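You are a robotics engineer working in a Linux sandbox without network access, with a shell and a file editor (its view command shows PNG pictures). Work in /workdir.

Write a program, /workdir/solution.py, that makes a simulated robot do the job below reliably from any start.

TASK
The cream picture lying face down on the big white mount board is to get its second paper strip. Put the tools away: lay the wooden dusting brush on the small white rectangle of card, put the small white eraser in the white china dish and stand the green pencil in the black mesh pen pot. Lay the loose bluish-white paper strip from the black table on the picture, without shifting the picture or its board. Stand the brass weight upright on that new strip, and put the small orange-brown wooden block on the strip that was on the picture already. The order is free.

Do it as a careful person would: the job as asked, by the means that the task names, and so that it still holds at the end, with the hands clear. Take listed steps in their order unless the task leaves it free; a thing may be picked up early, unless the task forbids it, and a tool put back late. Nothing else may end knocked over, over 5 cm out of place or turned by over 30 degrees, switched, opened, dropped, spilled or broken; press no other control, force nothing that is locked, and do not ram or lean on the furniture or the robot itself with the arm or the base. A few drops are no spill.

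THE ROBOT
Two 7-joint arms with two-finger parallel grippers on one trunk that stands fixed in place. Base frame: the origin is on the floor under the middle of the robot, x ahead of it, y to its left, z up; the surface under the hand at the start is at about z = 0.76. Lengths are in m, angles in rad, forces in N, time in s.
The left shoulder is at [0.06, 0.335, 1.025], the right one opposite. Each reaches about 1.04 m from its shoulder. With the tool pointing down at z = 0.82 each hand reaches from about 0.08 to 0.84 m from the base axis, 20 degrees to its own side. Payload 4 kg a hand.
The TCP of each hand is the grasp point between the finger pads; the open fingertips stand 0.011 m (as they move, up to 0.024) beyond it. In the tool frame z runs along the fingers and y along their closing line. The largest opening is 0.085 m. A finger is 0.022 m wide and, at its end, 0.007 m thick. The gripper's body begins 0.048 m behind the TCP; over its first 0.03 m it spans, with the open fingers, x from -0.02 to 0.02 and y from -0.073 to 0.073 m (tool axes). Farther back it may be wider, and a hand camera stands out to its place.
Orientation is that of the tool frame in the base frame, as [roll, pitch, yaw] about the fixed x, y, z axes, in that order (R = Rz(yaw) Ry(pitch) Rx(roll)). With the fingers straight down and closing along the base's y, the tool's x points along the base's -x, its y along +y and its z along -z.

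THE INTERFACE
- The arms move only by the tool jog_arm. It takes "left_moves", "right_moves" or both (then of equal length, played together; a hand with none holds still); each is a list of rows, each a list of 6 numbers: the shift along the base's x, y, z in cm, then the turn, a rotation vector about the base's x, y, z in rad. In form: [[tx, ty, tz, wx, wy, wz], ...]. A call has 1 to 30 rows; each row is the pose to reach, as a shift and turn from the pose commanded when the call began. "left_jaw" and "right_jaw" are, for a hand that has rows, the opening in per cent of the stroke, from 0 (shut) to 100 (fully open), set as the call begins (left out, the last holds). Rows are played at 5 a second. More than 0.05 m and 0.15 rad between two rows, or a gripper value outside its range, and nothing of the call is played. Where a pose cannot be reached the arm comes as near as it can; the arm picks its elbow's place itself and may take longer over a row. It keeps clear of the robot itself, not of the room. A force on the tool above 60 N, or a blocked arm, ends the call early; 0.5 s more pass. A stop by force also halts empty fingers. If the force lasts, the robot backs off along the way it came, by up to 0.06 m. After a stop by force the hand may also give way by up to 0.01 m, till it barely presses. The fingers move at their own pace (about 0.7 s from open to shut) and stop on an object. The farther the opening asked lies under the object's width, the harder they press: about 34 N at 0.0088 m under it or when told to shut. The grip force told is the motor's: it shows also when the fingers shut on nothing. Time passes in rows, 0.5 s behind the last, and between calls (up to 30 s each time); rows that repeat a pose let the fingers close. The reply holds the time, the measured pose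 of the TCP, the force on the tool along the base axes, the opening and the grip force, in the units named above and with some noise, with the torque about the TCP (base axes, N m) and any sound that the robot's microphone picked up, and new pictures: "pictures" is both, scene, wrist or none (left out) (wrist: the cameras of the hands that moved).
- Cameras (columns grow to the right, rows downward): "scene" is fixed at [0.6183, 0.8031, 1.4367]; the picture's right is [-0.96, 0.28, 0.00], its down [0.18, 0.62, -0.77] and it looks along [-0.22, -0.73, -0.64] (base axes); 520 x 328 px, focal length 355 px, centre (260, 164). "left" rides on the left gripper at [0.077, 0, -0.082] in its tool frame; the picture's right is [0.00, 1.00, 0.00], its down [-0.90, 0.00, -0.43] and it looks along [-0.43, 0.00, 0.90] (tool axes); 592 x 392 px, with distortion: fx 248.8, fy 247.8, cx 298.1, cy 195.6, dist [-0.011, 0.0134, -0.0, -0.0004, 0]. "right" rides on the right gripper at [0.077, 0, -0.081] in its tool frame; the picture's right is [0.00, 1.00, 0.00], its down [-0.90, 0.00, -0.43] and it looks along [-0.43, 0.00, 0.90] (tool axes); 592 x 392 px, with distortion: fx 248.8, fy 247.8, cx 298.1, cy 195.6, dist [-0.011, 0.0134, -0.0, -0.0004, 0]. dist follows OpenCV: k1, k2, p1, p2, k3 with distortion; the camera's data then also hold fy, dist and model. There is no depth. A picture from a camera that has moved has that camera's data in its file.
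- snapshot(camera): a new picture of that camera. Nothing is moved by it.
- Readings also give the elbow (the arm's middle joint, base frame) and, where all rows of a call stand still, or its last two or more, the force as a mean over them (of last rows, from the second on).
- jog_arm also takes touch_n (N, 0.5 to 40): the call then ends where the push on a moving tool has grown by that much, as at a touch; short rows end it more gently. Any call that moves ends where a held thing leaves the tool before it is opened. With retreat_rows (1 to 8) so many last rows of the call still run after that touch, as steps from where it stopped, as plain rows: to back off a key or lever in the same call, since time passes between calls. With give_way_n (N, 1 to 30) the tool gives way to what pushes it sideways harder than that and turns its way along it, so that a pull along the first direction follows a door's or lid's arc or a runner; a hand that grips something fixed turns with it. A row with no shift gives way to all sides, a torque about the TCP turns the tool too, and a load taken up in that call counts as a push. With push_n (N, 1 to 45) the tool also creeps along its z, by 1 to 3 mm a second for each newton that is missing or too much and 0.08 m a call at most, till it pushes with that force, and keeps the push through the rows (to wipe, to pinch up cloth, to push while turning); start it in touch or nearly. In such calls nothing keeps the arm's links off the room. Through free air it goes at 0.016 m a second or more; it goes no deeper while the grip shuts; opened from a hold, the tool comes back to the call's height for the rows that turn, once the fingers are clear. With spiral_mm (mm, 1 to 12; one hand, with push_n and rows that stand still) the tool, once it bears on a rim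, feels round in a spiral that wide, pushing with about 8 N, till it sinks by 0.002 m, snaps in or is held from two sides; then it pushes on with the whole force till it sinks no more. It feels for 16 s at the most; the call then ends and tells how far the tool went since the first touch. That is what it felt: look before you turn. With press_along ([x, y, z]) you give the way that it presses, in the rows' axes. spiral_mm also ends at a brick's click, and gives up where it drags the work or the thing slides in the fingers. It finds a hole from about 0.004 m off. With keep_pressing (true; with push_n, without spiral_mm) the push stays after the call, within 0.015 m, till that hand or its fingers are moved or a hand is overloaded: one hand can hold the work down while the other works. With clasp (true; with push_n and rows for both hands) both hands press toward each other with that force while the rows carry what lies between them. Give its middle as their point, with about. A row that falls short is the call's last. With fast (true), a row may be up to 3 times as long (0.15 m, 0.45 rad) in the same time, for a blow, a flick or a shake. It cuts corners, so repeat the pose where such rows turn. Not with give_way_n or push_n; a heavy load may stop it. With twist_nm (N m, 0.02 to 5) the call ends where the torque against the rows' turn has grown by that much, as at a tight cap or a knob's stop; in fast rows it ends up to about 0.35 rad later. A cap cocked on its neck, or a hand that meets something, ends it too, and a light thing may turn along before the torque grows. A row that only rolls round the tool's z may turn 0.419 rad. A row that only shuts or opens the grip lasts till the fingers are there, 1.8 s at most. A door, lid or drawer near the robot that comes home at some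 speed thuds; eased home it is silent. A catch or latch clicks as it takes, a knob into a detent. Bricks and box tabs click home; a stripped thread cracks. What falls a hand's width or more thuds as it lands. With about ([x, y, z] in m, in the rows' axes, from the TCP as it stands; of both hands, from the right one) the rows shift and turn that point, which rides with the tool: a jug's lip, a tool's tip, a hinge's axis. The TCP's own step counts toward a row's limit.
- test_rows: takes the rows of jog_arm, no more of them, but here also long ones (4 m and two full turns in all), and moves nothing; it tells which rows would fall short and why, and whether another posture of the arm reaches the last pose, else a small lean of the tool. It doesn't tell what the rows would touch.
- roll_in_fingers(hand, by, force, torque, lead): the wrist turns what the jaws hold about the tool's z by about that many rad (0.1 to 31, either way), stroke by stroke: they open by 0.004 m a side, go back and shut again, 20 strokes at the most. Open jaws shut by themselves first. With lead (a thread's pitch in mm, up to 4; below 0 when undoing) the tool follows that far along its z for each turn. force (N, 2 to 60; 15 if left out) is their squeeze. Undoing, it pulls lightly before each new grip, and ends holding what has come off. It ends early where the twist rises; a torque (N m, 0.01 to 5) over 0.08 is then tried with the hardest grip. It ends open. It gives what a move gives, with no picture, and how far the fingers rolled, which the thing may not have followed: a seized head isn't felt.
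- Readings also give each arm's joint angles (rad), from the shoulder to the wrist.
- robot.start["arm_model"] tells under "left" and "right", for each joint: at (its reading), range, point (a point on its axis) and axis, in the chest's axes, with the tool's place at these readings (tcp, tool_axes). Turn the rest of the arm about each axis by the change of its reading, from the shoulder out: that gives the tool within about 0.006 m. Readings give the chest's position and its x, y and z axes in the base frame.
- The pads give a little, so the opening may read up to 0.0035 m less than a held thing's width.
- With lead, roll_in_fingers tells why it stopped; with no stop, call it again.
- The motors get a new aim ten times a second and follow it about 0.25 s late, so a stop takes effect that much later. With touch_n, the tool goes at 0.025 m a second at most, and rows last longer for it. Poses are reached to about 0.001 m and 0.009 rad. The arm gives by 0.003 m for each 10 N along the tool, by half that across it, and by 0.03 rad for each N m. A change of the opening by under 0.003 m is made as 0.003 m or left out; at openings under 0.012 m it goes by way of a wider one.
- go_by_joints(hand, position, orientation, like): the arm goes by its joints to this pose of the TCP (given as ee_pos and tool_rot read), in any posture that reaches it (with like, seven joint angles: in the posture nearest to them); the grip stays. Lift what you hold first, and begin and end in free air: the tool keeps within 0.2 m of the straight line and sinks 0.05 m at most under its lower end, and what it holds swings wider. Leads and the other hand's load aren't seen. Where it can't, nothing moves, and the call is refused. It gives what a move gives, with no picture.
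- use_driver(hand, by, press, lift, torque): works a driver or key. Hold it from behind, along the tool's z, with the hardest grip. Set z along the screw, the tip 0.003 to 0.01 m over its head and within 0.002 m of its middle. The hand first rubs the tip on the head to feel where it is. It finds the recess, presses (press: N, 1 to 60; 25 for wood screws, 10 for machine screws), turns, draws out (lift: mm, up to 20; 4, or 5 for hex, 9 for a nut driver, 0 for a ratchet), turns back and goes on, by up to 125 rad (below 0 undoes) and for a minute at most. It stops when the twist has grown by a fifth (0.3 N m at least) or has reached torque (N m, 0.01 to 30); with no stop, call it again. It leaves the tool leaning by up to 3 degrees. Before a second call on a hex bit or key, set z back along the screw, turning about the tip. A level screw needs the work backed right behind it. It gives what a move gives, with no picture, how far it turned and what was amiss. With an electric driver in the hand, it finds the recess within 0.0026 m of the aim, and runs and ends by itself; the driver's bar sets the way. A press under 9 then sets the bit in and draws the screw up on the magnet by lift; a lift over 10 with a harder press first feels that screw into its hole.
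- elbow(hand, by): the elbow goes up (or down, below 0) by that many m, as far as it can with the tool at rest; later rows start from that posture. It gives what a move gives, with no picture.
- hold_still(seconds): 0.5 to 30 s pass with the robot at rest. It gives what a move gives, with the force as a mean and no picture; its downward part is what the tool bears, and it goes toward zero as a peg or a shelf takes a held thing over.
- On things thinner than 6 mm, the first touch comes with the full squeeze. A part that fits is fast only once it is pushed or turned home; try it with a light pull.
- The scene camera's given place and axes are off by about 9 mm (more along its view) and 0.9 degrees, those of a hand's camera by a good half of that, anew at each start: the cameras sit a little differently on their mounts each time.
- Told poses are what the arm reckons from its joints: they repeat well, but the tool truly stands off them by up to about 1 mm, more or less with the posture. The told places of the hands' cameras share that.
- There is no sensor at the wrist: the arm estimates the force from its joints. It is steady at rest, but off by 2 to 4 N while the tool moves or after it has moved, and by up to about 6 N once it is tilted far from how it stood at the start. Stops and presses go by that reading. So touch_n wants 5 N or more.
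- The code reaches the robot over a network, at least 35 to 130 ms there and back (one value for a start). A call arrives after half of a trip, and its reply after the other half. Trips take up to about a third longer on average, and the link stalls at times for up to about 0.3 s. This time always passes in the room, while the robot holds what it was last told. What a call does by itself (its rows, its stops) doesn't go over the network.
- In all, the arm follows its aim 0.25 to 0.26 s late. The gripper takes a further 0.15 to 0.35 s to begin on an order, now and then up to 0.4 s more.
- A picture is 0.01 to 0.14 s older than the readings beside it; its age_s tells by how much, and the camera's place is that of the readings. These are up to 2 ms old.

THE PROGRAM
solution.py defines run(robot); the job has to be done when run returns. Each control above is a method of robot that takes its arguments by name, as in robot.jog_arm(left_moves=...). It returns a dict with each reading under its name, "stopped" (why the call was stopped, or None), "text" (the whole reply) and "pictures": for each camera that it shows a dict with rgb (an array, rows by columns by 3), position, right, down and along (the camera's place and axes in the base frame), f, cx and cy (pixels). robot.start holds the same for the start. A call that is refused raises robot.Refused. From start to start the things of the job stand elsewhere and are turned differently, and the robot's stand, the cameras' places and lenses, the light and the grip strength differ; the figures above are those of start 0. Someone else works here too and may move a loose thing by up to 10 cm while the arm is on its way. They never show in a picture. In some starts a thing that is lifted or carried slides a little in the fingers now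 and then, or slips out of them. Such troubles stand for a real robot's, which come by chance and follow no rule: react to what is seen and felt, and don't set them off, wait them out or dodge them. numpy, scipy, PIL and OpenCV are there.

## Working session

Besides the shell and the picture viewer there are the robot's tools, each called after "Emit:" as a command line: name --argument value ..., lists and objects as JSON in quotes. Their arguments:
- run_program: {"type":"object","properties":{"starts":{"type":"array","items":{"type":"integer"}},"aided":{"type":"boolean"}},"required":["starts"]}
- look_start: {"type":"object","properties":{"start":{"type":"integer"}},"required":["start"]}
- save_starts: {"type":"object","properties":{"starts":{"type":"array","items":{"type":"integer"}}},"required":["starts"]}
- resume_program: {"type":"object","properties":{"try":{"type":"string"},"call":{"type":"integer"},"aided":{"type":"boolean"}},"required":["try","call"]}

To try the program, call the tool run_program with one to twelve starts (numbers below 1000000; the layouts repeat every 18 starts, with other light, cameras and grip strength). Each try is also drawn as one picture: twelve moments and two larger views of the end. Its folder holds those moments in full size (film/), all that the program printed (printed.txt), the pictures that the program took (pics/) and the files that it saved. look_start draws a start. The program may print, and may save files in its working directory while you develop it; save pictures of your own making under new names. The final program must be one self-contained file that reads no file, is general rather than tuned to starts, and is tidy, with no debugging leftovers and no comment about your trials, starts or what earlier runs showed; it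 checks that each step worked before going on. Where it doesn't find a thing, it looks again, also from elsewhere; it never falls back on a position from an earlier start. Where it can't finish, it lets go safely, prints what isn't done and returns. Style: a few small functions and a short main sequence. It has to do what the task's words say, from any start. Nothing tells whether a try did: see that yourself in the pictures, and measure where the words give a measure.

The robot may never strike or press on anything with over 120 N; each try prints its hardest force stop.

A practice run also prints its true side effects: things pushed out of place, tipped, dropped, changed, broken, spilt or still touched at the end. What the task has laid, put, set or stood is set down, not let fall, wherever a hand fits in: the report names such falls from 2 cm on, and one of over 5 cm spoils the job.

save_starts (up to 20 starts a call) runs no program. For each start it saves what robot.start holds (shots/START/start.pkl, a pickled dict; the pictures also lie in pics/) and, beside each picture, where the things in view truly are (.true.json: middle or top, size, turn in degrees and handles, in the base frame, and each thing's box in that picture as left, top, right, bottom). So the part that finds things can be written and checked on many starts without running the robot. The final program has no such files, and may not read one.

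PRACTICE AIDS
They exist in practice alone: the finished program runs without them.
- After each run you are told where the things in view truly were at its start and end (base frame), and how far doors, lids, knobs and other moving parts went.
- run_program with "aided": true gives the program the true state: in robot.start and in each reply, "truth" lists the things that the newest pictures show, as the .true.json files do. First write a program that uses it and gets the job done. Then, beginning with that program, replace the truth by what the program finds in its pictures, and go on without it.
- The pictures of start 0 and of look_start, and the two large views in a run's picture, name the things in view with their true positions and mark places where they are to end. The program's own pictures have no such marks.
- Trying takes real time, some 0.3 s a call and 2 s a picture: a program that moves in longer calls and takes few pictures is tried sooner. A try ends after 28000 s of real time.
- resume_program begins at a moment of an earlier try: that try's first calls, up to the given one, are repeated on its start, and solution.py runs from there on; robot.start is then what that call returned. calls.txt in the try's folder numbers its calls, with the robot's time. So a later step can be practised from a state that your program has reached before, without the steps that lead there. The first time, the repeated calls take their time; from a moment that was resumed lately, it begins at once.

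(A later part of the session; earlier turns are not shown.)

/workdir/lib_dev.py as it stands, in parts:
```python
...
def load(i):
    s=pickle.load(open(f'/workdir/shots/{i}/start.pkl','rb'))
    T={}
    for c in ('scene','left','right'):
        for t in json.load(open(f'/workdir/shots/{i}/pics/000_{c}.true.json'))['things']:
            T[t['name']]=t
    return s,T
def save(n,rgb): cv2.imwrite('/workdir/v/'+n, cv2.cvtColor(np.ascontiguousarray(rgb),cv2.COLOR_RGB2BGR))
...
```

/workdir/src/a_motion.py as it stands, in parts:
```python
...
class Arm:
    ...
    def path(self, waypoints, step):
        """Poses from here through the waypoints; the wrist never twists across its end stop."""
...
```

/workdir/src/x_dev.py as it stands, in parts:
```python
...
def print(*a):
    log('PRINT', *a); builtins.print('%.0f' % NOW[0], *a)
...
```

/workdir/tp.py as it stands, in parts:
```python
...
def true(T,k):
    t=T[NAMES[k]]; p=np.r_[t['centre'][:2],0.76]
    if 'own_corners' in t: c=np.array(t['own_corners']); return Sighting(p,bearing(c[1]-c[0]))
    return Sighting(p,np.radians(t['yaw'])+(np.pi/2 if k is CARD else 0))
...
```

View /tmp/m89.png

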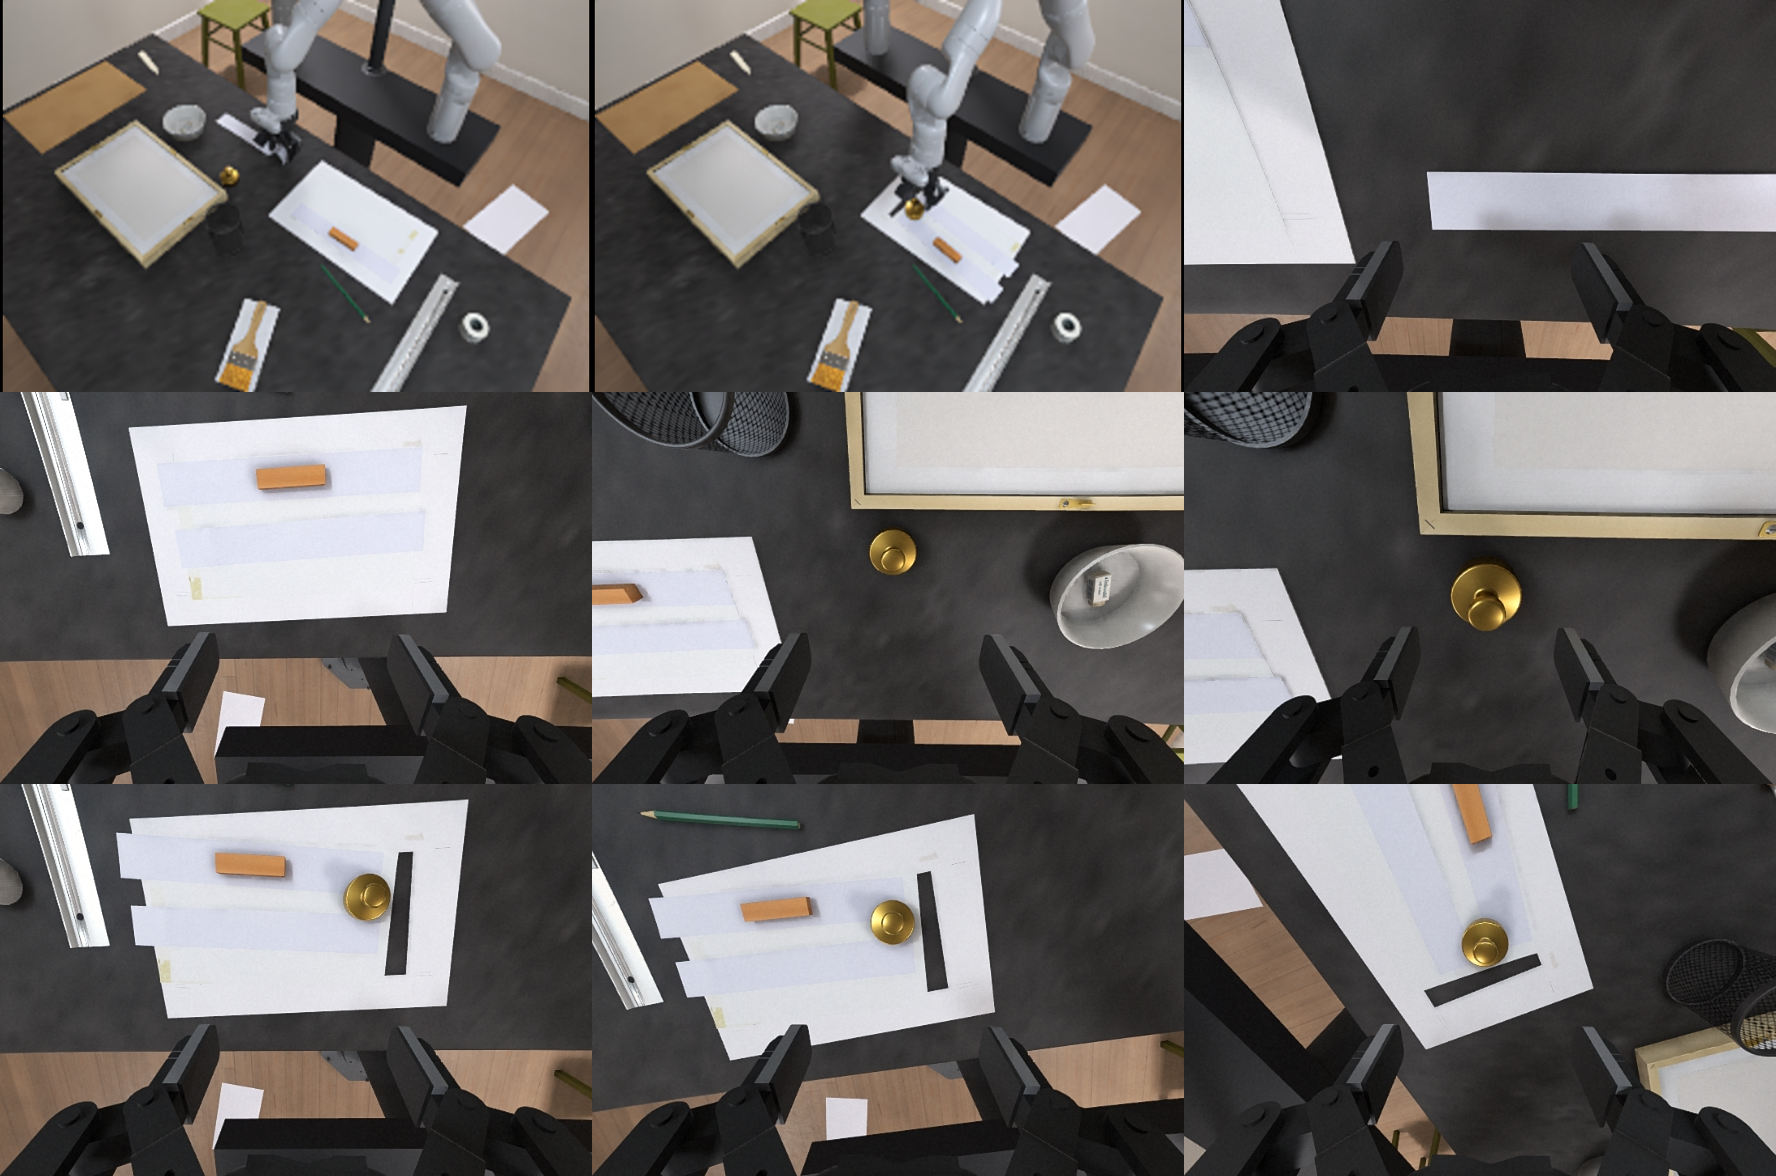

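```bash
cd /workdir && cat src/b_vision.py
```

```text
# ---------------------------------------------------------------- seeing

def table_grid(xs, ys):
    return np.stack(np.meshgrid(xs, ys, [TABLE_Z], indexing="ij"), -1)[:, :, 0]


def ramp(x, low, high):
    return np.clip((x - low) / (high - low), 0, 1)


def blur(image, sigma):
    return cv2.GaussianBlur(image, (0, 0), max(sigma, 0.3))


class View:
    """One picture from a hand camera, with the maps of colour and texture that things are found by."""

    def __init__(self, picture, arm):
        self.picture, self.arm = picture, arm
        self.told_axes = np.array([picture["right"], picture["down"], picture["along"]])
        rgb = picture["rgb"].astype(np.float32)
        self.clear = np.ones(rgb.shape[:2], np.uint8)
        for points in [lattice(box) for box in hand_boxes(arm.opening)[:7]] + arm.load:
            outline = self.project(arm.pos + points @ arm.rot.T, np.zeros(6))
            cv2.fillConvexPoly(self.clear, cv2.convexHull(outline.clip(-3e3, 3e3).astype(np.int32)), 0)
        self.clear = cv2.erode(self.clear, np.ones((21, 21), np.uint8)).astype(np.float32)
        soft = blur(rgb, 1.5)
        neutral = (np.ptp(soft, axis=2) < 0.25 * soft.max(2)) & (soft.max(2) < 250) & (self.clear > 0)
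        cast = np.median(soft[neutral] / (soft[neutral].mean(1, keepdims=True) + 0.1), axis=0)
        self.rgb = blur(rgb / cast, 0.6)
        self.hue, self.sat, self.value = cv2.split(cv2.cvtColor(self.rgb, cv2.COLOR_RGB2HSV))
        self.grey = self.rgb[..., 1]
        self.pixel = (self.eye[2] - TABLE_Z) / picture["f"]
        self.maps = {}

    @property
    def eye(self):
        return self.pose(self.arm.mount)[0]

    def pose(self, mount):
        """The camera's place and axes, corrected by the mount's shift and turn (in camera axes)."""
        return self.picture["position"] + mount[:3] @ self.told_axes, turn(mount[3:]) @ self.told_axes

    def project(self, points, mount=None):
        eye, axes = self.pose(self.arm.mount if mount is None else mount)
        local = (points - eye) @ axes.T
        flat = local[..., :2] / np.maximum(local[..., 2:], 0.005)
        radius = np.minimum((flat ** 2).sum(-1, keepdims=True), 3)
        lens = self.picture
        k1, k2 = lens.get("dist", (0, 0))[:2]
        focal = [lens["f"], lens.get("fy", lens["f"])]
        return flat * (1 + k1 * radius + k2 * radius ** 2) * focal + [lens["cx"], lens["cy"]]

    def sample(self, image, points, mount=None):
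        """Values of an image at points of the room; 0 outside the picture."""
        pixels = self.project(points, mount)
        return ndimage.map_coordinates(image, [pixels[..., 1], pixels[..., 0]], order=1)

    def surroundings(self, size):
        window = min(int(size / self.pixel) | 1, 151)
        return cv2.medianBlur(self.grey.clip(0, 255).astype(np.uint8), max(window, 3)).astype(np.float32)

    def tint(self, low, high, soft, dull, vivid):
        hue = ramp(self.hue, low - soft, low) * ramp(self.hue, high + soft, high)
        return hue * ramp(self.sat, dull, vivid) * ramp(self.value, 55, 85)

    def map(self, name):
        if name not in self.maps:
            self.maps[name] = MAPS[name](self).astype(np.float32)
        return self.maps[name]


def relief_map(view, operation, size, grain):
    """How much paler (top hat) or darker (black hat) colourless features under that size are than their ground."""
    window = cv2.getStructuringElement(cv2.MORPH_ELLIPSE, (int(np.clip(size / view.pixel, 3, 81)) | 1,) * 2)
    relief = cv2.morphologyEx(np.log(blur(view.grey, grain / view.pixel) + 20), operation, window)
    return relief * (view.grey > 65) * ramp(view.sat, 0.42, 0.32)


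def wire_map(view):
    """Fine lines within dark ground."""
    ground = view.surroundings(0.012)
    lines = blur(np.abs(blur(view.grey, 0.0006 / view.pixel) - ground) / (ground + 10), 0.001 / view.pixel)
    dark = cv2.erode(ramp(view.value, 150, 110), np.ones((5, 5), np.uint8)) * ramp(view.sat, 0.45, 0.3)
    return ramp(lines, 0.02, 0.08) * dark


def detail_map(view):
    """Sharp edges and print, as against smooth shading."""
    fine, coarse = (blur(np.log(view.grey + 20), grain / view.pixel) for grain in (0.0006, 0.002))
    return ramp(blur(np.abs(fine - coarse), 0.003 / view.pixel), 0.018, 0.038)


def crisp_map(view):
    """The paler side of every sharp edge, however faint."""
    shade = np.log(view.grey + 20)
    return ramp(shade - blur(shade, 0.003 / view.pixel), -0.03, 0.03)


def bluish_map(view):
    """Paper that is bluer than the other paper in the picture; glare has no colour to go by."""
    _, green, blue = cv2.split(blur(view.rgb, 1.0))
    paper = view.map("white") > 0.9
    blueness = (blue - green) / (green + 10)
    plain = np.percentile(blueness[paper], 35) if paper.any() else 0
    glare = ramp(blur(view.picture["rgb"][..., 1].astype(np.float32), 1.0), 251, 254)
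    return ramp(blueness - plain, 0.005, 0.04) * view.map("white") * (1 - glare)


MAPS = {
    "bright": lambda v: ramp(v.grey, 90, 145),
    "white": lambda v: v.map("bright") * ramp(v.sat, 0.3, 0.2),
    "beige": lambda v: v.tint(26, 44, 8, 0.08, 0.2),
    "wood": lambda v: v.tint(28, 42, 6, 0.2, 0.36),
    "orange": lambda v: v.tint(20, 31, 3.5, 0.32, 0.48),
    "brass": lambda v: v.tint(38, 56, 5, 0.32, 0.48),
    "green": lambda v: ramp((v.grey - v.rgb[..., 0]) / (v.grey + 20), 0.04, 0.17) * ramp(v.hue, 195, 175),
    "sleeve": lambda v: ramp(relief_map(v, cv2.MORPH_TOPHAT, 0.03, 0.0007), 0.06, 0.18),
    "print": lambda v: ramp(blur(relief_map(v, cv2.MORPH_BLACKHAT, 0.012, 0.0004), 0.0015 / v.pixel), 0.03, 0.12),
    "wire": wire_map,
    "detail": detail_map,
    "crisp": crisp_map,
    "bluish": bluish_map,
}


def edge(polygon, low, high, count=10):
    """Points round an anticlockwise outline, as rows of x, y, outward normal, foot and top height."""
    rows = []
    for a, b in zip(np.array(polygon), np.roll(polygon, -1, axis=0)):
        normal = np.array([b[1] - a[1], a[0] - b[0]]) / np.linalg.norm(b - a)
        rows += [[*(a + (b - a) * (i + 0.5) / count), *normal, low, high] for i in range(count)]
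    return np.array(rows)


def oblong(length, width, low, high, shift=0.0, count=10):
    return edge(np.array([(-1, -1), (1, -1), (1, 1), (-1, 1)]) * [length / 2, width / 2] + [shift, 0], low, high, count)


def ring(radius, low, high, sense=1):
    angles = sense * np.linspace(0, 2 * np.pi, 60, endpoint=False)
    return edge(radius * np.c_[np.cos(angles), np.sin(angles)], low, high, 1)


def mirrored(side, low, high):
    return edge([(x, -y) for x, y in side] + side[::-1], low, high, 4)


def flanks(width, foot, top):
    """The two sides of a rod between two points, each given as its way along and its height."""
    return np.array([[x, side * width / 2, 0, side, z, z] for side in (1, -1) for x, z in np.linspace(foot, top, 8)])


@dataclass(eq=False)
class Kind:
    """What a thing looks like: its size, its outlines under the names of the maps they stand out on, the width
    of their edges, the least score of a true match, the turn after which it looks the same (0 if it is round),
    and what it lies on or in, with how far outside of that its middle may be."""
    name: str
    size: tuple
    parts: dict
    grain: float
    least: float
    period: float = np.pi
    host: tuple = ()

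    @property
    def radius(self):
        return np.hypot(*self.size[:2]) / 2 if self.period else self.size[0] / 2

    def outside(self, place, points):
        """How far points lie outside the thing's footprint."""
        flat = np.abs(place.offset(points)[..., :2])
        if not self.period:
            return np.linalg.norm(flat, axis=-1) - self.radius
        return (flat - np.divide(self.size[:2], 2)).max(-1)


@dataclass
class Sighting:
    pos: np.ndarray
    yaw: float
    score: float = 1.0
    seen: float = 1.0

    def at(self, along, across=0.0, up=0.0):
        return self.pos + turn(UP * self.yaw) @ [along, across, up]

    def offset(self, points):
        return (points - self.pos) @ turn(UP * self.yaw)


BRUSH_WOOD = [(-0.088, 0.005), (-0.077, 0.011), (-0.055, 0.0107), (-0.027, 0.0085), (0.001, 0.0115),
              (0.018, 0.026), (0.0275, 0.027)]
BRUSH_HAIR = [(0.052, 0.0275), (0.0875, 0.0295)]
BOARD = Kind("board", (0.365, 0.234, 0.002), {"bright": oblong(0.365, 0.234, 0.001, 0.001, count=25)}, 0.008, 0.52)
CARD = Kind("card", (0.17, 0.08, 0.001), {"bright": oblong(0.17, 0.08, 0.001, 0.001)}, 0.004, 0.66)
STRIP = Kind("loose strip", (0.297, 0.046, 0.001), {"white": oblong(0.297, 0.046, 0.001, 0.001)}, 0.004, 0.66)
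OLD_STRIP = Kind("first strip", STRIP.size, {"bluish": STRIP.parts["white"]}, 0.005, 0.42, host=(BOARD, -0.02))
NEW_STRIP = Kind("second strip", STRIP.size, OLD_STRIP.parts, 0.005, 0.42, host=(BOARD, 0.12))
DISH = Kind("dish", (0.124, 0.124, 0.041), {"bright": ring(0.061, 0.039, 0.039)}, 0.004, 0.5, 0)
POT = Kind("pen pot", (0.08, 0.08, 0.098),
           {"wire": np.r_[ring(0.0425, 0.097, 0.097), ring(0.0345, 0.003, 0.003, -1)]}, 0.0035, 0.25, 0)
WEIGHT = Kind("weight", (0.05, 0.05, 0.044), {"brass": ring(0.0245, 0.017, 0.017)}, 0.003, 0.45, 0)
BLOCK = Kind("block", (0.075, 0.02, 0.014), {"orange": oblong(0.075, 0.02, 0.002, 0.014)}, 0.003, 0.5)
PENCIL = Kind("pencil", (0.17, 0.008, 0.008), {"green": oblong(0.149, 0.0075, 0.004, 0.004, -0.0105),
              "beige": oblong(0.014, 0.006, 0.004, 0.004, 0.071, 2)}, 0.0025, 0.4, 2 * np.pi)
ERASER = Kind("eraser", (0.043, 0.017, 0.013), {"print": oblong(0.048, 0.024, 0.004, 0.008),
              "sleeve": oblong(0.038, 0.018, 0.013, 0.013)}, 0.0025, 0.3)
SLEEVE = Kind("eraser's sleeve", ERASER.size, {"crisp": flanks(0.0172, (-0.014, 0.013), (0.014, 0.013))}, 0.0013, 0.55)
DISHED_ERASER = Kind("eraser in the dish", ERASER.size, {"detail": oblong(0.05, 0.028, 0.012, 0.012)},
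                     0.005, 0.3, host=(DISH, -0.03))
POTTED_PENCIL = Kind("pencil in the pot", (0.12, 0.12, 0.155),
                     {"green": flanks(0.0105, (-0.025, 0.015), (0.049, 0.125))}, 0.0025, 0.5, 2 * np.pi, (POT, 0))
BRUSH = Kind("brush", (0.175, 0.058, 0.01),
             {"wood": np.r_[mirrored(BRUSH_WOOD, 0.003, 0.009), mirrored(BRUSH_HAIR, 0.003, 0.008)]},
             0.003, 0.5, 2 * np.pi)


def outline_at(outline, pos, yaw, eye=None):
    """Points and outward normals of an outline in the room, as it shows from the eye."""
    spin = turn(UP * yaw)[:, :2].T
    points, normals = outline[:, :2] @ spin + pos, outline[:, 2:4] @ spin
    low, high = outline[:, 4:].T
    near_side = 0.5 if eye is None else ramp(((eye - points) * normals).sum(1), -0.005, 0.005)
    points[:, 2] += high + (low - high) * near_side
    return points, normals


def search(view, kind, centre, radius, allowed):
    """The best rough match of a thing's outlines on a grid over the table."""
    cell = kind.grain
    half = int(kind.radius / cell) + 4
    count = int(radius / cell) + half
    steps = np.arange(-count, count + 1) * cell
    grid = table_grid(centre[0] + steps, centre[1] + steps)
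    layers = []
    for name, outline in kind.parts.items():
        image = blur(view.map(name), 0.6 * cell / view.pixel) * view.clear
        heights = outline[:, 4:].mean(1)
        layers += [(view.sample(image, grid + UP * z) / len(outline), outline[heights == z]) for z in set(heights)]
    places = grid[half:-half, half:-half]
    barred = 9.0 * ~allowed(places)
    best = Sighting(places[0, 0], 0.0, -1.0)
    for yaw in np.linspace(0, kind.period, int(kind.period * half / 2) + 1, endpoint=False):
        score = -barred
        for layer, outline in layers:
            points, normals = outline_at(outline, 0, yaw)
            kernel = np.zeros((2 * half + 1,) * 2, np.float32)
            for sign in (1, -1):
                np.add.at(kernel, tuple(np.rint(points / cell - sign * normals).astype(int).T[:2] + half), sign)
            score = score + cv2.matchTemplate(layer, kernel, cv2.TM_CCORR) / len(kind.parts)
        top = np.unravel_index(score.argmax(), score.shape)
        if score[top] > best.score:
            best = Sighting(places[top], yaw, score[top])
    return best


def refine(view, kind, rough):
    """Shift and turn a match to where the contrast across its outlines is greatest."""
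    images = [blur(view.map(name), 0.6 * kind.grain / view.pixel) for name in kind.parts]

    def placed(x):
        x = x * kind.grain
        return Sighting(rough.at(x[0], x[1]), rough.yaw + x[2] / kind.radius * (kind.period > 0))

    def contrast(image, outline, sighting):
        points, normals = outline_at(outline, sighting.pos, sighting.yaw, view.eye)
        pairs = np.array([points - normals * kind.grain, points + normals * kind.grain])
        (inner, outer), seen = view.sample(image, pairs), view.sample(view.clear, pairs).min(0)
        return np.mean((inner - outer) * seen), seen.mean()

    def rating(x):
        return np.mean([contrast(*part, placed(x)) for part in zip(images, kind.parts.values())], axis=0)

    fit = minimize(lambda x: 2e-4 * (x @ x) - rating(x)[0], np.zeros(3), method="Nelder-Mead",
                   options={"initial_simplex": np.r_[np.zeros((1, 3)), np.eye(3)], "xatol": 0.03, "fatol": 1e-3})
    best = placed(fit.x)
    best.score, best.seen = rating(fit.x)
    return best


def calibrate(views, board):
    """Correct the hand cameras' mounts so that all views agree on the board; gives its true place."""
    arms = list(dict.fromkeys(view.arm for view in views))
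    fields = []
    for view in views:
        paper = ndimage.binary_fill_holes(view.grey > 120)
        fields.append(ndimage.distance_transform_edt(~paper) - ndimage.distance_transform_edt(paper))
    fields = [blur(field - 0.5 * np.sign(field), 1.0) for field in fields]

    def misfit(x, used):
        points = outline_at(BOARD.parts["bright"], board.pos + [x[0], x[1], 0], board.yaw + x[2])[0]
        mounts = dict(zip(arms, x[4:].reshape(-1, 6)))
        gaps = [view.sample(field, points[use], mounts[view.arm]) - x[3]
                for view, field, use in zip(views, fields, used)]
        return np.concatenate(gaps + [x[4:] / np.tile([0.01] * 3 + [0.02] * 3, len(arms))])

    x = np.r_[np.zeros(4), np.concatenate([arm.mount for arm in arms])]
    for tolerance in (4.0, 0.5):
        points = outline_at(BOARD.parts["bright"], board.pos + [x[0], x[1], 0], board.yaw + x[2])[0]
        inset = [cv2.erode(view.clear, np.ones((15, 15), np.uint8), borderValue=0) for view in views]
        used = [view.sample(clear, points) > 0.99 for view, clear in zip(views, inset)]
        x = least_squares(misfit, x, args=(used,), loss="cauchy", f_scale=tolerance, x_scale="jac").x
        for arm, mount in zip(arms, x[4:].reshape(-1, 6)):
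            arm.mount = mount
    return Sighting(board.pos + [x[0], x[1], 0], board.yaw + x[2])


def true_to_fingers(view, near=0.12, far=0.38):
    """Where paper shows between the fingertips, centre the camera's mount on that gap without moving far things."""
    arm = view.arm
    across = np.linspace(-1, 1, 201) * (arm.opening / 2 + 0.008)
    line = np.outer(across, [0, 1, 0]) + [0.004, 0, finger_reach(arm.opening) - 0.006]
    grey = view.sample(view.grey, arm.pose.place(line))
    stretches, _ = ndimage.label(grey > 0.6 * grey[100])
    gap = across[stretches == stretches[100]]
    if grey[100] > 120 and -0.003 < np.ptp(gap) - 0.945 * arm.opening < 0.004:
        arm.mount = arm.mount + gap.mean() / (near - far) * np.array([far, 0, 0, 0, 1, 0])
```

```bash
cd /workdir && cat src/x_dev.py; cat mk.sh; cat mkby.py; ls *.py; cat mke7.py | head -80
```

```text
import pickle, time, traceback, builtins
DEV = dict(jobs=None)
LOG = []
TRUTH = {}
VIEWS = []
NAMES = {DISHED_ERASER: 'eraser', POTTED_PENCIL: 'green pencil', BOARD: 'white mount board', CARD: 'mount board offcut', STRIP: 'paper strip', NEW_STRIP: 'paper strip', OLD_STRIP: "picture's paper strip", DISH: 'white china dish', POT: 'pen pot', WEIGHT: 'brass paper weight', BLOCK: 'pine offcut', PENCIL: 'green pencil', ERASER: 'eraser', BRUSH: 'flat dusting brush'}
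NOW = [0.0, 0]
def log(*a):
    LOG.append('%6.1f #%d ' % tuple(NOW) + ' '.join(str(x) for x in a))
def print(*a):
    log('PRINT', *a); builtins.print('%.0f' % NOW[0], *a)
def note_truth(r):
    for t in r.get('truth') or []:
        o = TRUTH.get(t['name'])
        if t['name'] == 'white mount board' and t['name'] in LAST and (np.abs(np.subtract(t['centre'], LAST[t['name']]['centre'])).max() > 0.0005 or t['yaw'] != LAST[t['name']]['yaw']): log('   BOARD', t['centre'], t['yaw'])
        if t['name'] == 'watercolour picture' and t['name'] in LAST and np.abs(np.subtract(t['own_corners'], LAST[t['name']]['own_corners'])[:, :2]).max() > 0.0005: log('   PICTURE', np.round(np.subtract(t['own_corners'], FIRST[t['name']]['own_corners'])[:, :2] * 1e3).astype(int).tolist())
        if o and np.linalg.norm(np.subtract(o['centre'], t['centre'])) > 0.0015:
            log('   truth', t['name'], o['centre'], '->', t['centre'], 'yaw', o.get('yaw'), t.get('yaw'), 'tilt', t.get('tilt'), t.get('top_z'))
        if not o or np.linalg.norm(np.subtract(o['centre'], t['centre'])) > 0.0015: TRUTH[t['name']] = t
        LAST[t['name']] = t; FIRST.setdefault(t['name'], t)
LAST = {}
class Logged:
    def __init__(s, robot): s.robot = robot; s.start = robot.start; s.Refused = robot.Refused; note_truth(robot.start)
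    def __getattr__(s, name):
        def call(**k):
            NOW[1] += 1
            try: r = getattr(s.robot, name)(**k)
            except s.robot.Refused as e:
                log('REFUSED', name, str(e)[:300]); raise
            NOW[0] = r.get('time', NOW[0])
            if name != 'snapshot':
                h = k.get('hand') or ('left' if 'left_moves' in k else 'right')
                log(name, h[0], len(k.get(h + '_moves', [])), {a: (round(b, 1) if isinstance(b, float) else b) for a, b in k.items() if a in ('touch_n', 'push_n', h + '_jaw')},
                    np.round(r[h + '_ee_pos'], 4).tolist(), 'w%.4f' % r[h + '_gripper_width'], 'F', np.round(r[h + '_ft_force']).astype(int).tolist(), 'q', np.round(r[h + '_joint angles'], 1).tolist(), (r['stopped'] or '')[:90],
                    *[l[:160] for l in r['text'].split('\n') if 'sound' in l or 'short' in l or 'heard' in l])
            note_truth(r)
            return r
        return call
def mark(bench, arm, tag):
    bench.robot.snapshot(camera='scene'); bench.view(arm)
    t = LAST.get('paper strip'); log('MARK', tag, t and (t['corners'], t['top_z'], t['lies_open']))
def _err(kind, s):
    t = LAST.get(NAMES[kind])
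    if not t: return ''
    d = (s.pos - t['centre'])[:2] * 1000
    return 'err %.1f %.1f' % tuple(d)
_view, _locate, _spot, _choose, _run = Bench.view, Bench.locate, Bench.spot, choose, run
def view_(s, arm):
    v = _view(s, arm); VIEWS.append(dict(call=NOW[1], hand=arm.name, pic=v.picture, pos=arm.pos, rot=arm.rot, opening=arm.opening, load=arm.load, mount=arm.mount, at={k.name: (p.pos, p.yaw) for k, p in s.at.items()}, truth=dict(LAST)))
    return v
def locate_(s, view, kind, *a):
    m = _locate(s, view, kind, *a); p = s.at.get(kind) or a[0]
    log('  locate', kind.name, None if m is None else 'moved %.4f score %.2f' % (m, p.score), np.round(p.pos[:2], 4).tolist(), 'yaw %.0f' % np.degrees(p.yaw), _err(kind, p)); return m
def spot_(s, views, kind):
    ok = _spot(s, views, kind); p = s.at.get(kind)
    log('  spot', kind.name, ok, *(('score %.2f' % p.score, np.round(p.pos[:2], 4).tolist(), _err(kind, p)) if ok else ())); return ok
def choose_(bench, job, whim):
    p = _choose(bench, job, whim); log('PLAN', job.thing.name, p.arm.name, 'cost %.2f' % p.cost, p.hold, 'pitch %.2f' % np.arctan2(p.grip.rot[2, 0], -p.grip.rot[2, 2]), 'tilt %.2f' % p.pick.rot[2, 1]); return p
Bench.view, Bench.locate, Bench.spot, choose = view_, locate_, spot_, choose_
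FIRST = {}
def report():
    g = lambda n: np.array(LAST[n]['centre'])
    try:
        shift = lambda n: np.abs(np.subtract(LAST[n].get('own_corners', LAST[n]['centre']), FIRST[n].get('own_corners', FIRST[n]['centre']))).max() * 1e3
        return 'picture %.0f board %.0f old %.0f' % tuple(map(shift, ('watercolour picture', 'white mount board', "picture's paper strip"))) + ' strip top %.0f' % ((LAST['paper strip']['top_z'] - 0.76) * 1e3)
    except Exception as e: return repr(e)
_carry, _move = carry, Arm.move
DROPS = {}
def carry(bench, kind, plan, goal):
    fr = DROPS.get(kind.name)
    if not fr: return _carry(bench, kind, plan, goal)
    f = fr.pop(0); arm = plan.arm
    def cut(*way, **k):
        _move(arm, *way[:max(int(len(way) * f), 1)], **k); log('INJECT drop', kind.name, f)
        arm.grip(plan.hold.width + 0.01); arm.grip(0); return False
    arm.move = cut
    try: return _carry(bench, kind, plan, goal)
    finally: del arm.move
def move_(arm, *way, **k):
    if DROPS.get('strip') and 0.04 < arm.opening < 0.06 and not arm.load and k.get('step') == 0.012 and np.linalg.norm(way[0].pos - arm.pos) > 0.1:
        f = DROPS['strip'].pop(0); _move(arm, Pose(arm.pos + (way[0].pos - arm.pos) * f, way[0].rot), **k); log('INJECT drop strip', f); arm.grip(STROKE)
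        if f > 0.2: return False
    return _move(arm, *way, **k)
Arm.move = move_
def run(robot):
    key = '%.4f' % robot.start['left_ee_pos'][0]
    DEV.update(DEV.get('by', {}).get(key, {})); DROPS.update(DEV.get('drops', {}))
    if DEV['jobs']: JOBS[:] = [JOBS[i] for i in DEV['jobs']]
    try: _run(Logged(robot))
    except Exception: print(traceback.format_exc())
    finally:
        print('END', report())
        open('log.txt', 'w').write('\n'.join(LOG) + '\n'); pickle.dump(VIEWS, open('views.pkl', 'wb'))
cd /workdir; cat src/a_motion.py src/b_vision.py src/c_bench.py src/d_jobs.py > solution.py
[ "$1" = final ] || { cat src/x_dev.py >> solution.py; [ -n "$1" ] && echo "DEV.update($1)" >> solution.py; }
python3 -c "import ast;ast.parse(open('/workdir/solution.py').read())"; wc -l solution.py
# mkby.py "{start: dict(jobs=.., drops=..)}" : build with per-start dev settings
import sys,pickle,os
cfg=eval(sys.argv[1]); by={'%.4f'%pickle.load(open(f'shots/{k}/start.pkl','rb'))['left_ee_pos'][0]:v for k,v in cfg.items()}
assert len(by)==len(cfg)
os.system('bash mk.sh'); open('solution.py','a').write('DEV.update(by=%r)\n'%by)
base_exp.py
exp_strip.py
exp_strip2.py
exp_strip3.py
exp_strip4.py
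exp_strip5.py
exp_strip6.py
exp_strip7.py
exp_strip8.py
lib_dev.py
mkby.py
mke.py
mke7.py
mont.py
prof.py
solution.py
stats.py
t1.py
t9.py
tb.py
tbo.py
tc.py
td.py
td2.py
td3.py
te.py
te2.py
ter.py
ter2.py
ter3.py
ter4.py
ter5.py
ter6.py
ter7.py
ter8.py
ter9.py
tik.py
tm.py
tp.py
tpn.py
tpn2.py
tq.py
tq2.py
ts.py
tstrip.py
tsum.py
tv.py
tx.py
tx2.py
vv.py
import sys,pickle
m=pickle.load(open('shots/16/start.pkl','rb'))['arm_model']
open('solution.py','w').write(open('src/a_motion.py').read()+open(sys.argv[2]).read()+'\nMODEL=%r\nSERIES=%s\n'%(m,sys.argv[1]))
```

```bash
cd /workdir && sed -n 1,30p exp_strip8.py; python3 - <<'E'
import json,glob
t=json.load(open(sorted(glob.glob('shots/16/pics/*scene*.true.json'))[0]))
t=t if isinstance(t,list) else t.get('things',t)
for x in t:
    if any(k in x['name'] for k in ('weight','picture','strip')): print(x)
E
for s in 88 92 94; do echo == $s; cat runs/046_start$s/printed.txt; done; ls runs/046_start88/pics | grep png | tr '\n' ' '
```

```text
def run(robot):
    T = {}
    class R:
        start = robot.start; Refused = robot.Refused
        def __getattr__(s, n):
            def call(**k):
                r = getattr(robot, n)(**k); T.update({t['name']: t for t in r.get('truth') or []}); return r
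            return call
    robot.start.setdefault('arm_model', MODEL)
    rb = R(); arm = Arm(rb, 'left'); right = Arm(rb, 'right')
    right.swing(right.shoulder + [0.34, -0.25, 0], attitude(-0.6))
    rb.snapshot(camera='scene')
    home = on_table(T['paper strip']['centre'])
    P = [np.array(T['watercolour picture']['own_corners'])[:, :2]]
    def ends():
        c = np.array(T['paper strip']['own_corners']); a, b = (c[0] + c[3]) / 2, (c[1] + c[2]) / 2
        return (b, a) if a[1] < b[1] else (a, b)
    def st():
        t = T['paper strip']
        p = np.array(T['watercolour picture']['own_corners'])[:, :2]; d = np.round((p - P[0]) * 1e3).astype(int)
        if np.abs(d).max() > 1: P[0] = p
        a, b = ends()
        return '%.0f(%.0f,%.0f|%.0f,%.0f)' % ((t['top_z'] - arm.pos[2] + finger_reach(arm.opening)) * 1e3, *(a[:2] * 1e3), *(b[:2] * 1e3)) + (' PIC%s' % d.tolist() if np.abs(d).max() > 1 else '')
    for sg, lift, goals in SERIES:
        a, b = ends()
        e, o = (a, b) if sg > 0 else (b, a)
        u = (e - o) * [1, 1, 0]; u /= np.linalg.norm(u)
        p = on_table(e - u * 0.04) + UP * finger_reach(STROKE)
        start = Pose(p, turn(np.cross(UP, u) * 0.01) @ attitude(bearing(u) - sg * np.pi / 2))
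{'name': 'paper strip', 'centre': [0.43, -0.18, 0.76], 'corners': [[0.458, -0.328, 0.761], [0.448, -0.031, 0.761], [0.402, -0.032, 0.76], [0.412, -0.329, 0.76]], 'top_z': 0.762, 'own_corners': [[0.402, -0.032, 0.76], [0.412, -0.329, 0.76], [0.458, -0.328, 0.761], [0.448, -0.031, 0.761]], 'lies_open': 1.0, 'box': [125, 165, 220, 231]}
{'name': 'watercolour picture', 'centre': [0.475, 0.22, 0.761], 'corners': [[0.562, 0.082, 0.762], [0.551, 0.365, 0.762], [0.387, 0.359, 0.762], [0.398, 0.076, 0.763]], 'top_z': 0.763, 'own_corners': [[0.387, 0.359, 0.762], [0.398, 0.076, 0.763], [0.562, 0.082, 0.762], [0.551, 0.365, 0.762]], 'lies_open': 1.0, 'box': [237, 108, 333, 174]}
{'name': 'brass paper weight', 'centre': [0.737, 0.113, 0.782], 'size': [0.05, 0.05, 0.044], 'yaw': -69.0, 'tilt': 0, 'foot_top_z': [0.76, 0.804], 'box': [319, 190, 337, 210]}
{'name': "picture's paper strip", 'centre': [0.532, 0.23, 0.762], 'corners': [[0.562, 0.083, 0.762], [0.549, 0.38, 0.762], [0.503, 0.378, 0.763], [0.515, 0.081, 0.763]], 'top_z': 0.763, 'own_corners': [[0.503, 0.378, 0.763], [0.515, 0.081, 0.763], [0.562, 0.083, 0.762], [0.549, 0.38, 0.762]], 'lies_open': 1.0, 'box': [265, 121, 336, 174]}
== 88
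Setback: the weight did not get to the second strip.
Still to do: stand the weight on the second strip.
All done.
== 92
Setback: the weight did not get to the second strip.
Still to do: stand the weight on the second strip.
All done.
== 94
Setback: the weight did not get to the second strip.
Still to do: stand the weight on the second strip.
All done.
000_left.png 000_right.png 000_scene.png 005_right.png 007_right.png 011_left.png 013_left.png 017_right.png 022_left.png 025_left.png 027_left.png 034_left.png 044_left.png 048_right.png 050_right.png 057_right.png 066_right.png 070_left.png 072_left.png 079_left.png 088_left.png 090_left.png 092_left.png 113_left.png 116_left.png 118_left.png 129_left.png 132_left.png 134_left.png 136_left.png 142_left.png 150_left.png 153_left.png 155_left.png 162_right.png 167_right.png 176_left.png 178_left.png 182_right.png 185_left.png 187_left.png 189_left.png 191_left.png 
```

```bash
cd /workdir && grep -l "did not get to the second strip" runs/*/printed.txt | tr '\n' ' '; echo; grep -h "Setback" runs/0[2-4]*/printed.txt | sed 's/^[0-9]* //' | sort | uniq -c | sort -rn; ls -d runs/0[2-4]* | wc -l
```

```text
runs/013_start9/printed.txt runs/015_start14/printed.txt runs/016_start15/printed.txt runs/024_start42/printed.txt runs/024_start44/printed.txt runs/027_start51/printed.txt runs/037_start63/printed.txt runs/038_start77/printed.txt runs/046_start88/printed.txt runs/046_start89/printed.txt runs/046_start92/printed.txt runs/046_start94/printed.txt 
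      8 Setback: the weight stands on the strip.
      5 Setback: the weight did not get to the second strip.
      4 Setback: the brush did not get to the card.
      3 Setback: the weight is not where it was.
      1 Setback: the block is not where it was.
126
```

```bash
cd /workdir && cat > solution.py <<'E'
def run(robot):
    print(robot.start["text"][:1500])
    r = robot.snapshot(camera="scene")
    for t in r.get("truth") or []:
        if any(k in t["name"] for k in ("weight", "picture", "pine")): print({k: t[k] for k in t if k in ("name", "centre", "tilt", "foot_top_z", "yaw")})
    robot.snapshot(camera="left")
E
for s in 88 92 94; do echo == $s; sed -n 85,112p runs/046_start$s/calls.txt | tr '\n' ';'; echo; done
```

```text
== 88
85 177.9 s jog_arm;86 179.2 s jog_arm;87 180.6 s jog_arm;88 182.1 s jog_arm;89 183.4 s jog_arm;90 185.2 s go_by_joints;91 185.2 s snapshot;92 194.3 s go_by_joints;93 194.4 s snapshot;94 196.1 s jog_arm;95 196.2 s snapshot;96 197.0 s jog_arm;97 199.6 s jog_arm;98 201.4 s jog_arm;99 203.4 s jog_arm;100 204.9 s jog_arm;101 206.1 s jog_arm;102 207.2 s jog_arm;103 214.0 s go_by_joints;104 215.3 s jog_arm;105 215.4 s snapshot;106 218.1 s go_by_joints;107 218.2 s snapshot;108 222.2 s go_by_joints;109 222.3 s snapshot;110 223.9 s jog_arm;111 224.0 s snapshot;112 224.8 s jog_arm;
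== 92
85 177.8 s jog_arm;86 179.3 s jog_arm;87 186.0 s jog_arm;88 187.3 s jog_arm;89 188.7 s jog_arm;90 190.0 s jog_arm;91 191.6 s jog_arm;92 192.7 s jog_arm;93 194.6 s go_by_joints;94 194.6 s snapshot;95 199.4 s go_by_joints;96 199.4 s snapshot;97 201.1 s jog_arm;98 201.1 s snapshot;99 201.9 s jog_arm;100 204.5 s jog_arm;101 206.3 s jog_arm;102 207.9 s jog_arm;103 209.6 s jog_arm;104 210.8 s jog_arm;105 212.1 s jog_arm;106 215.4 s go_by_joints;107 216.7 s jog_arm;108 216.8 s snapshot;109 218.7 s go_by_joints;110 218.7 s snapshot;111 223.5 s go_by_joints;112 223.5 s snapshot;
== 94
85 184.6 s jog_arm;86 186.0 s jog_arm;87 187.4 s jog_arm;88 188.8 s jog_arm;89 190.4 s jog_arm;90 191.6 s jog_arm;91 193.7 s go_by_joints;92 193.8 s snapshot;93 199.3 s go_by_joints;94 199.4 s snapshot;95 201.1 s jog_arm;96 201.1 s snapshot;97 202.0 s jog_arm;98 204.8 s jog_arm;99 206.5 s jog_arm;100 208.6 s jog_arm;101 210.2 s jog_arm;102 211.4 s jog_arm;103 212.7 s jog_arm;104 214.8 s go_by_joints;105 216.2 s jog_arm;106 216.2 s snapshot;107 219.6 s go_by_joints;108 223.8 s go_by_joints;109 223.8 s snapshot;110 229.8 s go_by_joints;111 234.3 s go_by_joints;112 234.4 s snapshot;
```

Emit:
resume_program --try "046_start89" --call 101 --aided true

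```text
start 89: the program ran to its end; ended at 202 s after 2 calls; force stops 0; side effects: weight is still touched; picture: runs/047_start89/film.png
truly, at the start (base frame, m): flat dusting brush middle [0.458, 0.37, 0.765], turned 0.0 degrees; mount board offcut middle [0.901, 0.322, 0.761], turned 115.0 degrees; eraser middle [0.484, 0.299, 0.767], turned -143.0 degrees; white china dish middle [0.594, -0.251, 0.781], turned -165.0 degrees; green pencil middle [0.687, 0.413, 0.764], turned 78.0 degrees; pen pot middle [0.769, 0.118, 0.809], turned 60.0 degrees; paper strip middle [0.48, -0.08, 0.76], its own corners [[0.452, 0.068, 0.76], [0.462, -0.229, 0.76], [0.508, -0.228, 0.761], [0.498, 0.069, 0.761]], 100% lying open; watercolour picture middle [0.525, 0.32, 0.761], its own corners [[0.437, 0.459, 0.762], [0.448, 0.176, 0.762], [0.612, 0.182, 0.762], [0.601, 0.465, 0.762]], 100% lying open; brass paper weight middle [0.638, -0.014, 0.782], turned 7.0 degrees; pine offcut middle [0.554, 0.08, 0.767], turned 132.0 degrees; picture's paper strip middle [0.582, 0.33, 0.762], its own corners [[0.553, 0.478, 0.763], [0.565, 0.181, 0.763], [0.612, 0.183, 0.762], [0.599, 0.48, 0.762]], 100% lying open; near turn button middle [0.691, -0.183, 0.792], turned to 0.0 degrees (shut 0.0, open 90.0); white mount board middle [0.526, 0.318, 0.761], turned -88.0 degrees; left turn button middle [0.803, 0.019, 0.792], turned to 0.0 degrees (shut 0.0, open 90.0)
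truly, at the end (base frame, m): flat dusting brush middle [0.9, 0.321, 0.766], turned 24.0 degrees; mount board offcut middle [0.901, 0.322, 0.761], turned 115.0 degrees; eraser middle [0.594, -0.25, 0.771], turned -165.0 degrees; white china dish middle [0.594, -0.251, 0.781], turned -165.0 degrees; green pencil middle [0.687, 0.413, 0.764], turned 78.0 degrees; pen pot middle [0.769, 0.118, 0.809], turned 60.0 degrees; paper strip middle [0.516, 0.369, 0.761], its own corners [[0.5, 0.519, 0.76], [0.485, 0.222, 0.762], [0.532, 0.22, 0.761], [0.546, 0.516, 0.761]], 100% lying open; watercolour picture middle [0.528, 0.352, 0.761], its own corners [[0.451, 0.497, 0.762], [0.441, 0.214, 0.762], [0.605, 0.208, 0.762], [0.615, 0.491, 0.762]], 100% lying open; brass paper weight middle [0.551, 0.241, 0.783], turned 3.0 degrees; pine offcut middle [0.587, 0.369, 0.769], turned 87.0 degrees; picture's paper strip middle [0.588, 0.371, 0.762], its own corners [[0.576, 0.521, 0.762], [0.554, 0.225, 0.761], [0.6, 0.221, 0.762], [0.622, 0.518, 0.762]], 100% lying open; white mount board middle [0.526, 0.318, 0.761], turned -88.0 degrees; bone folder middle [0.475, -0.6, 0.763], turned 78.0 degrees; aluminium ruler middle [0.722, 0.583, 0.764], turned -88.0 degrees; second length of tape middle [0.592, 0.654, 0.775], its own corners [[0.581, 0.64, 0.761], [0.595, 0.673, 0.761], [0.596, 0.669, 0.79], [0.582, 0.641, 0.79]], 19% lying open; opened tape roll middle [0.571, 0.664, 0.775], turned -90.0 degrees
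truly, parts that move: near turn button turns from 0 (shut) to 90 (open) degrees: 0 at the start, 0 to 0 on the way, 0 at the end; left turn button turns from 0 (shut) to 90 (open) degrees: 0 at the start, 0 to 0 on the way, 0 at the end; right turn button turns from 0 (shut) to 90 (open) degrees: 0 at the start, 0 to 0 on the way, 0 at the end
time: 201.5
left_ee_pos: [0.5393, 0.2464, 0.8105]
left_tool_rot: [3.14, -0.002, 0.016]
left_ft_force: [-1.4, -1.8, 1.1]
left_torque: [0.13, -0.09, -0.01]
left_gripper_width: 0.0393
left_grip_force: 0.1
left_joint angles: [0.168, 0.695, 0.0, 1.688, -0.003, 0.757, -0.183]
left_elbow: [0.3269, 0.2901, 1.3482]
right_ee_pos: [0.4016, -0.585, 1.0246]
right_tool_rot: [-3.14, -0.002, -0.6]
right_ft_force: [1.5, 1.1, -2.8]
right_torque: [-0.21, 0.31, 0.19]
right_gripper_width: 0.0853
right_grip_force: 0.1
right_joint angles: [-0.639, 0.302, 0.009, 1.566, -0.003, 1.272, 0.049]
right_elbow: [0.157, -0.4089, 1.426]
left joints allow a turn about the tool's z of: [4.189, -3.84]
chest position: [0.0001, -0.0002, 1.0246]
chest axes: [[1.0, -0.0001, -0.0001], [0.0001, 1.0, 0.0001], [0.0001, -0.0001, 1.0]]
stopped in row 17 (left hand): the held thing left the tool; the commanded pose is now the measured one
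{'name': 'watercolour picture', 'centre': [0.528, 0.352, 0.761]}
{'name': 'brass paper weight', 'centre': [0.551, 0.239, 0.783], 'yaw': 3.0, 'tilt': 0, 'foot_top_z': [0.76, 0.805]}
{'name': 'pine offcut', 'centre': [0.587, 0.368, 0.769], 'yaw': 87.0, 'tilt': 3, 'foot_top_z': [0.761, 0.776]}
{'name': "picture's paper strip", 'centre': [0.588, 0.37, 0.762]}
```

```bash
cd /workdir && grep -l "width=0.024" runs/*/log.txt | tr '\n' ' '; echo; for f in $(grep -l "width=0.024" runs/*/log.txt | tail -2); do echo == $f; grep -A32 "width=0.024" $f | cut -c1-190 | head -45; done; python3 - <<'E'
from PIL import Image
import glob
d='runs/046_start89/pics/'
im=Image.new('RGB',(1500,500))
for i,(n,b) in enumerate([('121_left.png',(252,155,352,255)),('137_left.png',(250,110,350,210))]):
    im.paste(Image.open(d+n).convert('RGB').crop(b).resize((500,500),Image.BICUBIC),(i*500,0))
im.save('/tmp/w.png')
E
ls runs/047_start89/pics
```

```text
128_scene.json
128_scene.png
129_left.json
129_left.png
```

```bash
cd /workdir && python3 - <<'E'
from PIL import Image
im=Image.open('/tmp/w.png')
im.paste(Image.open('runs/047_start89/pics/129_left.png').convert('RGB').crop((200,180,410,390)).resize((500,500),Image.BICUBIC),(1000,0))
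im.save('/tmp/w.png')
E
```

```text
(no output)
```

View /tmp/w.png

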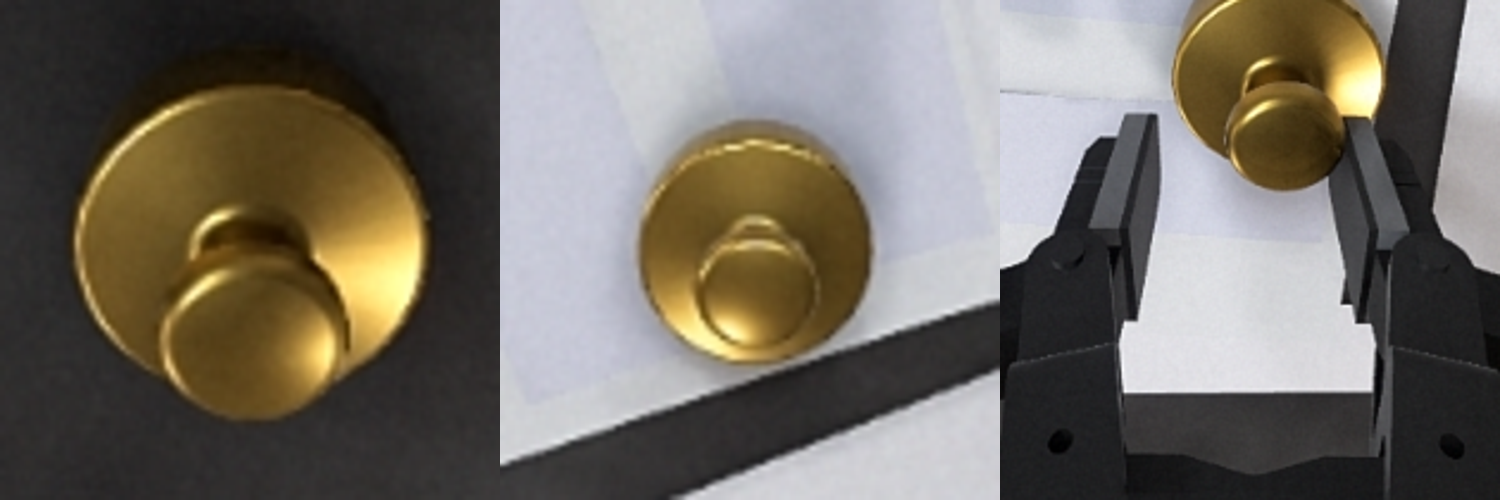

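```bash
cd /workdir && for s in 92 94; do ls runs/046_start$s/pics | grep png | tr '\n' ' '; echo; done; python3 - <<'E'
from PIL import Image
import glob,os
W,H=592,392
im=Image.new('RGB',(W*3,H*3))
for r,(s,first) in enumerate([(88,113),(92,None),(94,None)]):
    names=sorted(glob.glob(f'runs/046_start{s}/pics/*.png'))
    nums=[int(os.path.basename(n)[:3]) for n in names]
    k=next(i for i in range(1,len(nums)) if nums[i]-nums[i-1]>=18)
    for c,j in enumerate((k,k+1,k+3)):
        print(s,names[j]); im.paste(Image.open(names[j]).convert('RGB'),(c*W,r*H))
im.resize((1400,927)).save('/tmp/m.png')
E
```

```text
000_left.png 000_right.png 000_scene.png 005_right.png 007_right.png 011_left.png 013_left.png 017_right.png 023_left.png 026_left.png 028_left.png 035_left.png 045_left.png 048_left.png 050_left.png 057_left.png 069_right.png 073_left.png 075_left.png 082_left.png 084_left.png 093_left.png 096_left.png 098_left.png 118_left.png 121_left.png 123_left.png 134_left.png 136_left.png 139_left.png 141_left.png 146_left.png 155_left.png 158_left.png 160_left.png 167_right.png 172_right.png 181_left.png 183_left.png 187_right.png 190_left.png 192_left.png 194_left.png 196_left.png 
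000_left.png 000_right.png 000_scene.png 005_right.png 007_right.png 011_left.png 013_left.png 018_right.png 023_left.png 026_left.png 028_left.png 035_left.png 045_left.png 049_right.png 051_right.png 059_right.png 069_right.png 072_left.png 075_left.png 081_left.png 090_left.png 092_left.png 094_left.png 115_left.png 118_left.png 120_left.png 131_left.png 135_right.png 138_left.png 141_left.png 146_left.png 155_left.png 157_left.png 159_left.png 168_right.png 172_right.png 181_left.png 183_left.png 187_right.png 190_left.png 192_left.png 194_left.png 196_left.png 
88 runs/046_start88/pics/113_left.png
88 runs/046_start88/pics/116_left.png
88 runs/046_start88/pics/129_left.png
92 runs/046_start92/pics/118_left.png
92 runs/046_start92/pics/121_left.png
92 runs/046_start92/pics/134_left.png
94 runs/046_start94/pics/115_left.png
94 runs/046_start94/pics/118_left.png
94 runs/046_start94/pics/131_left.png
```

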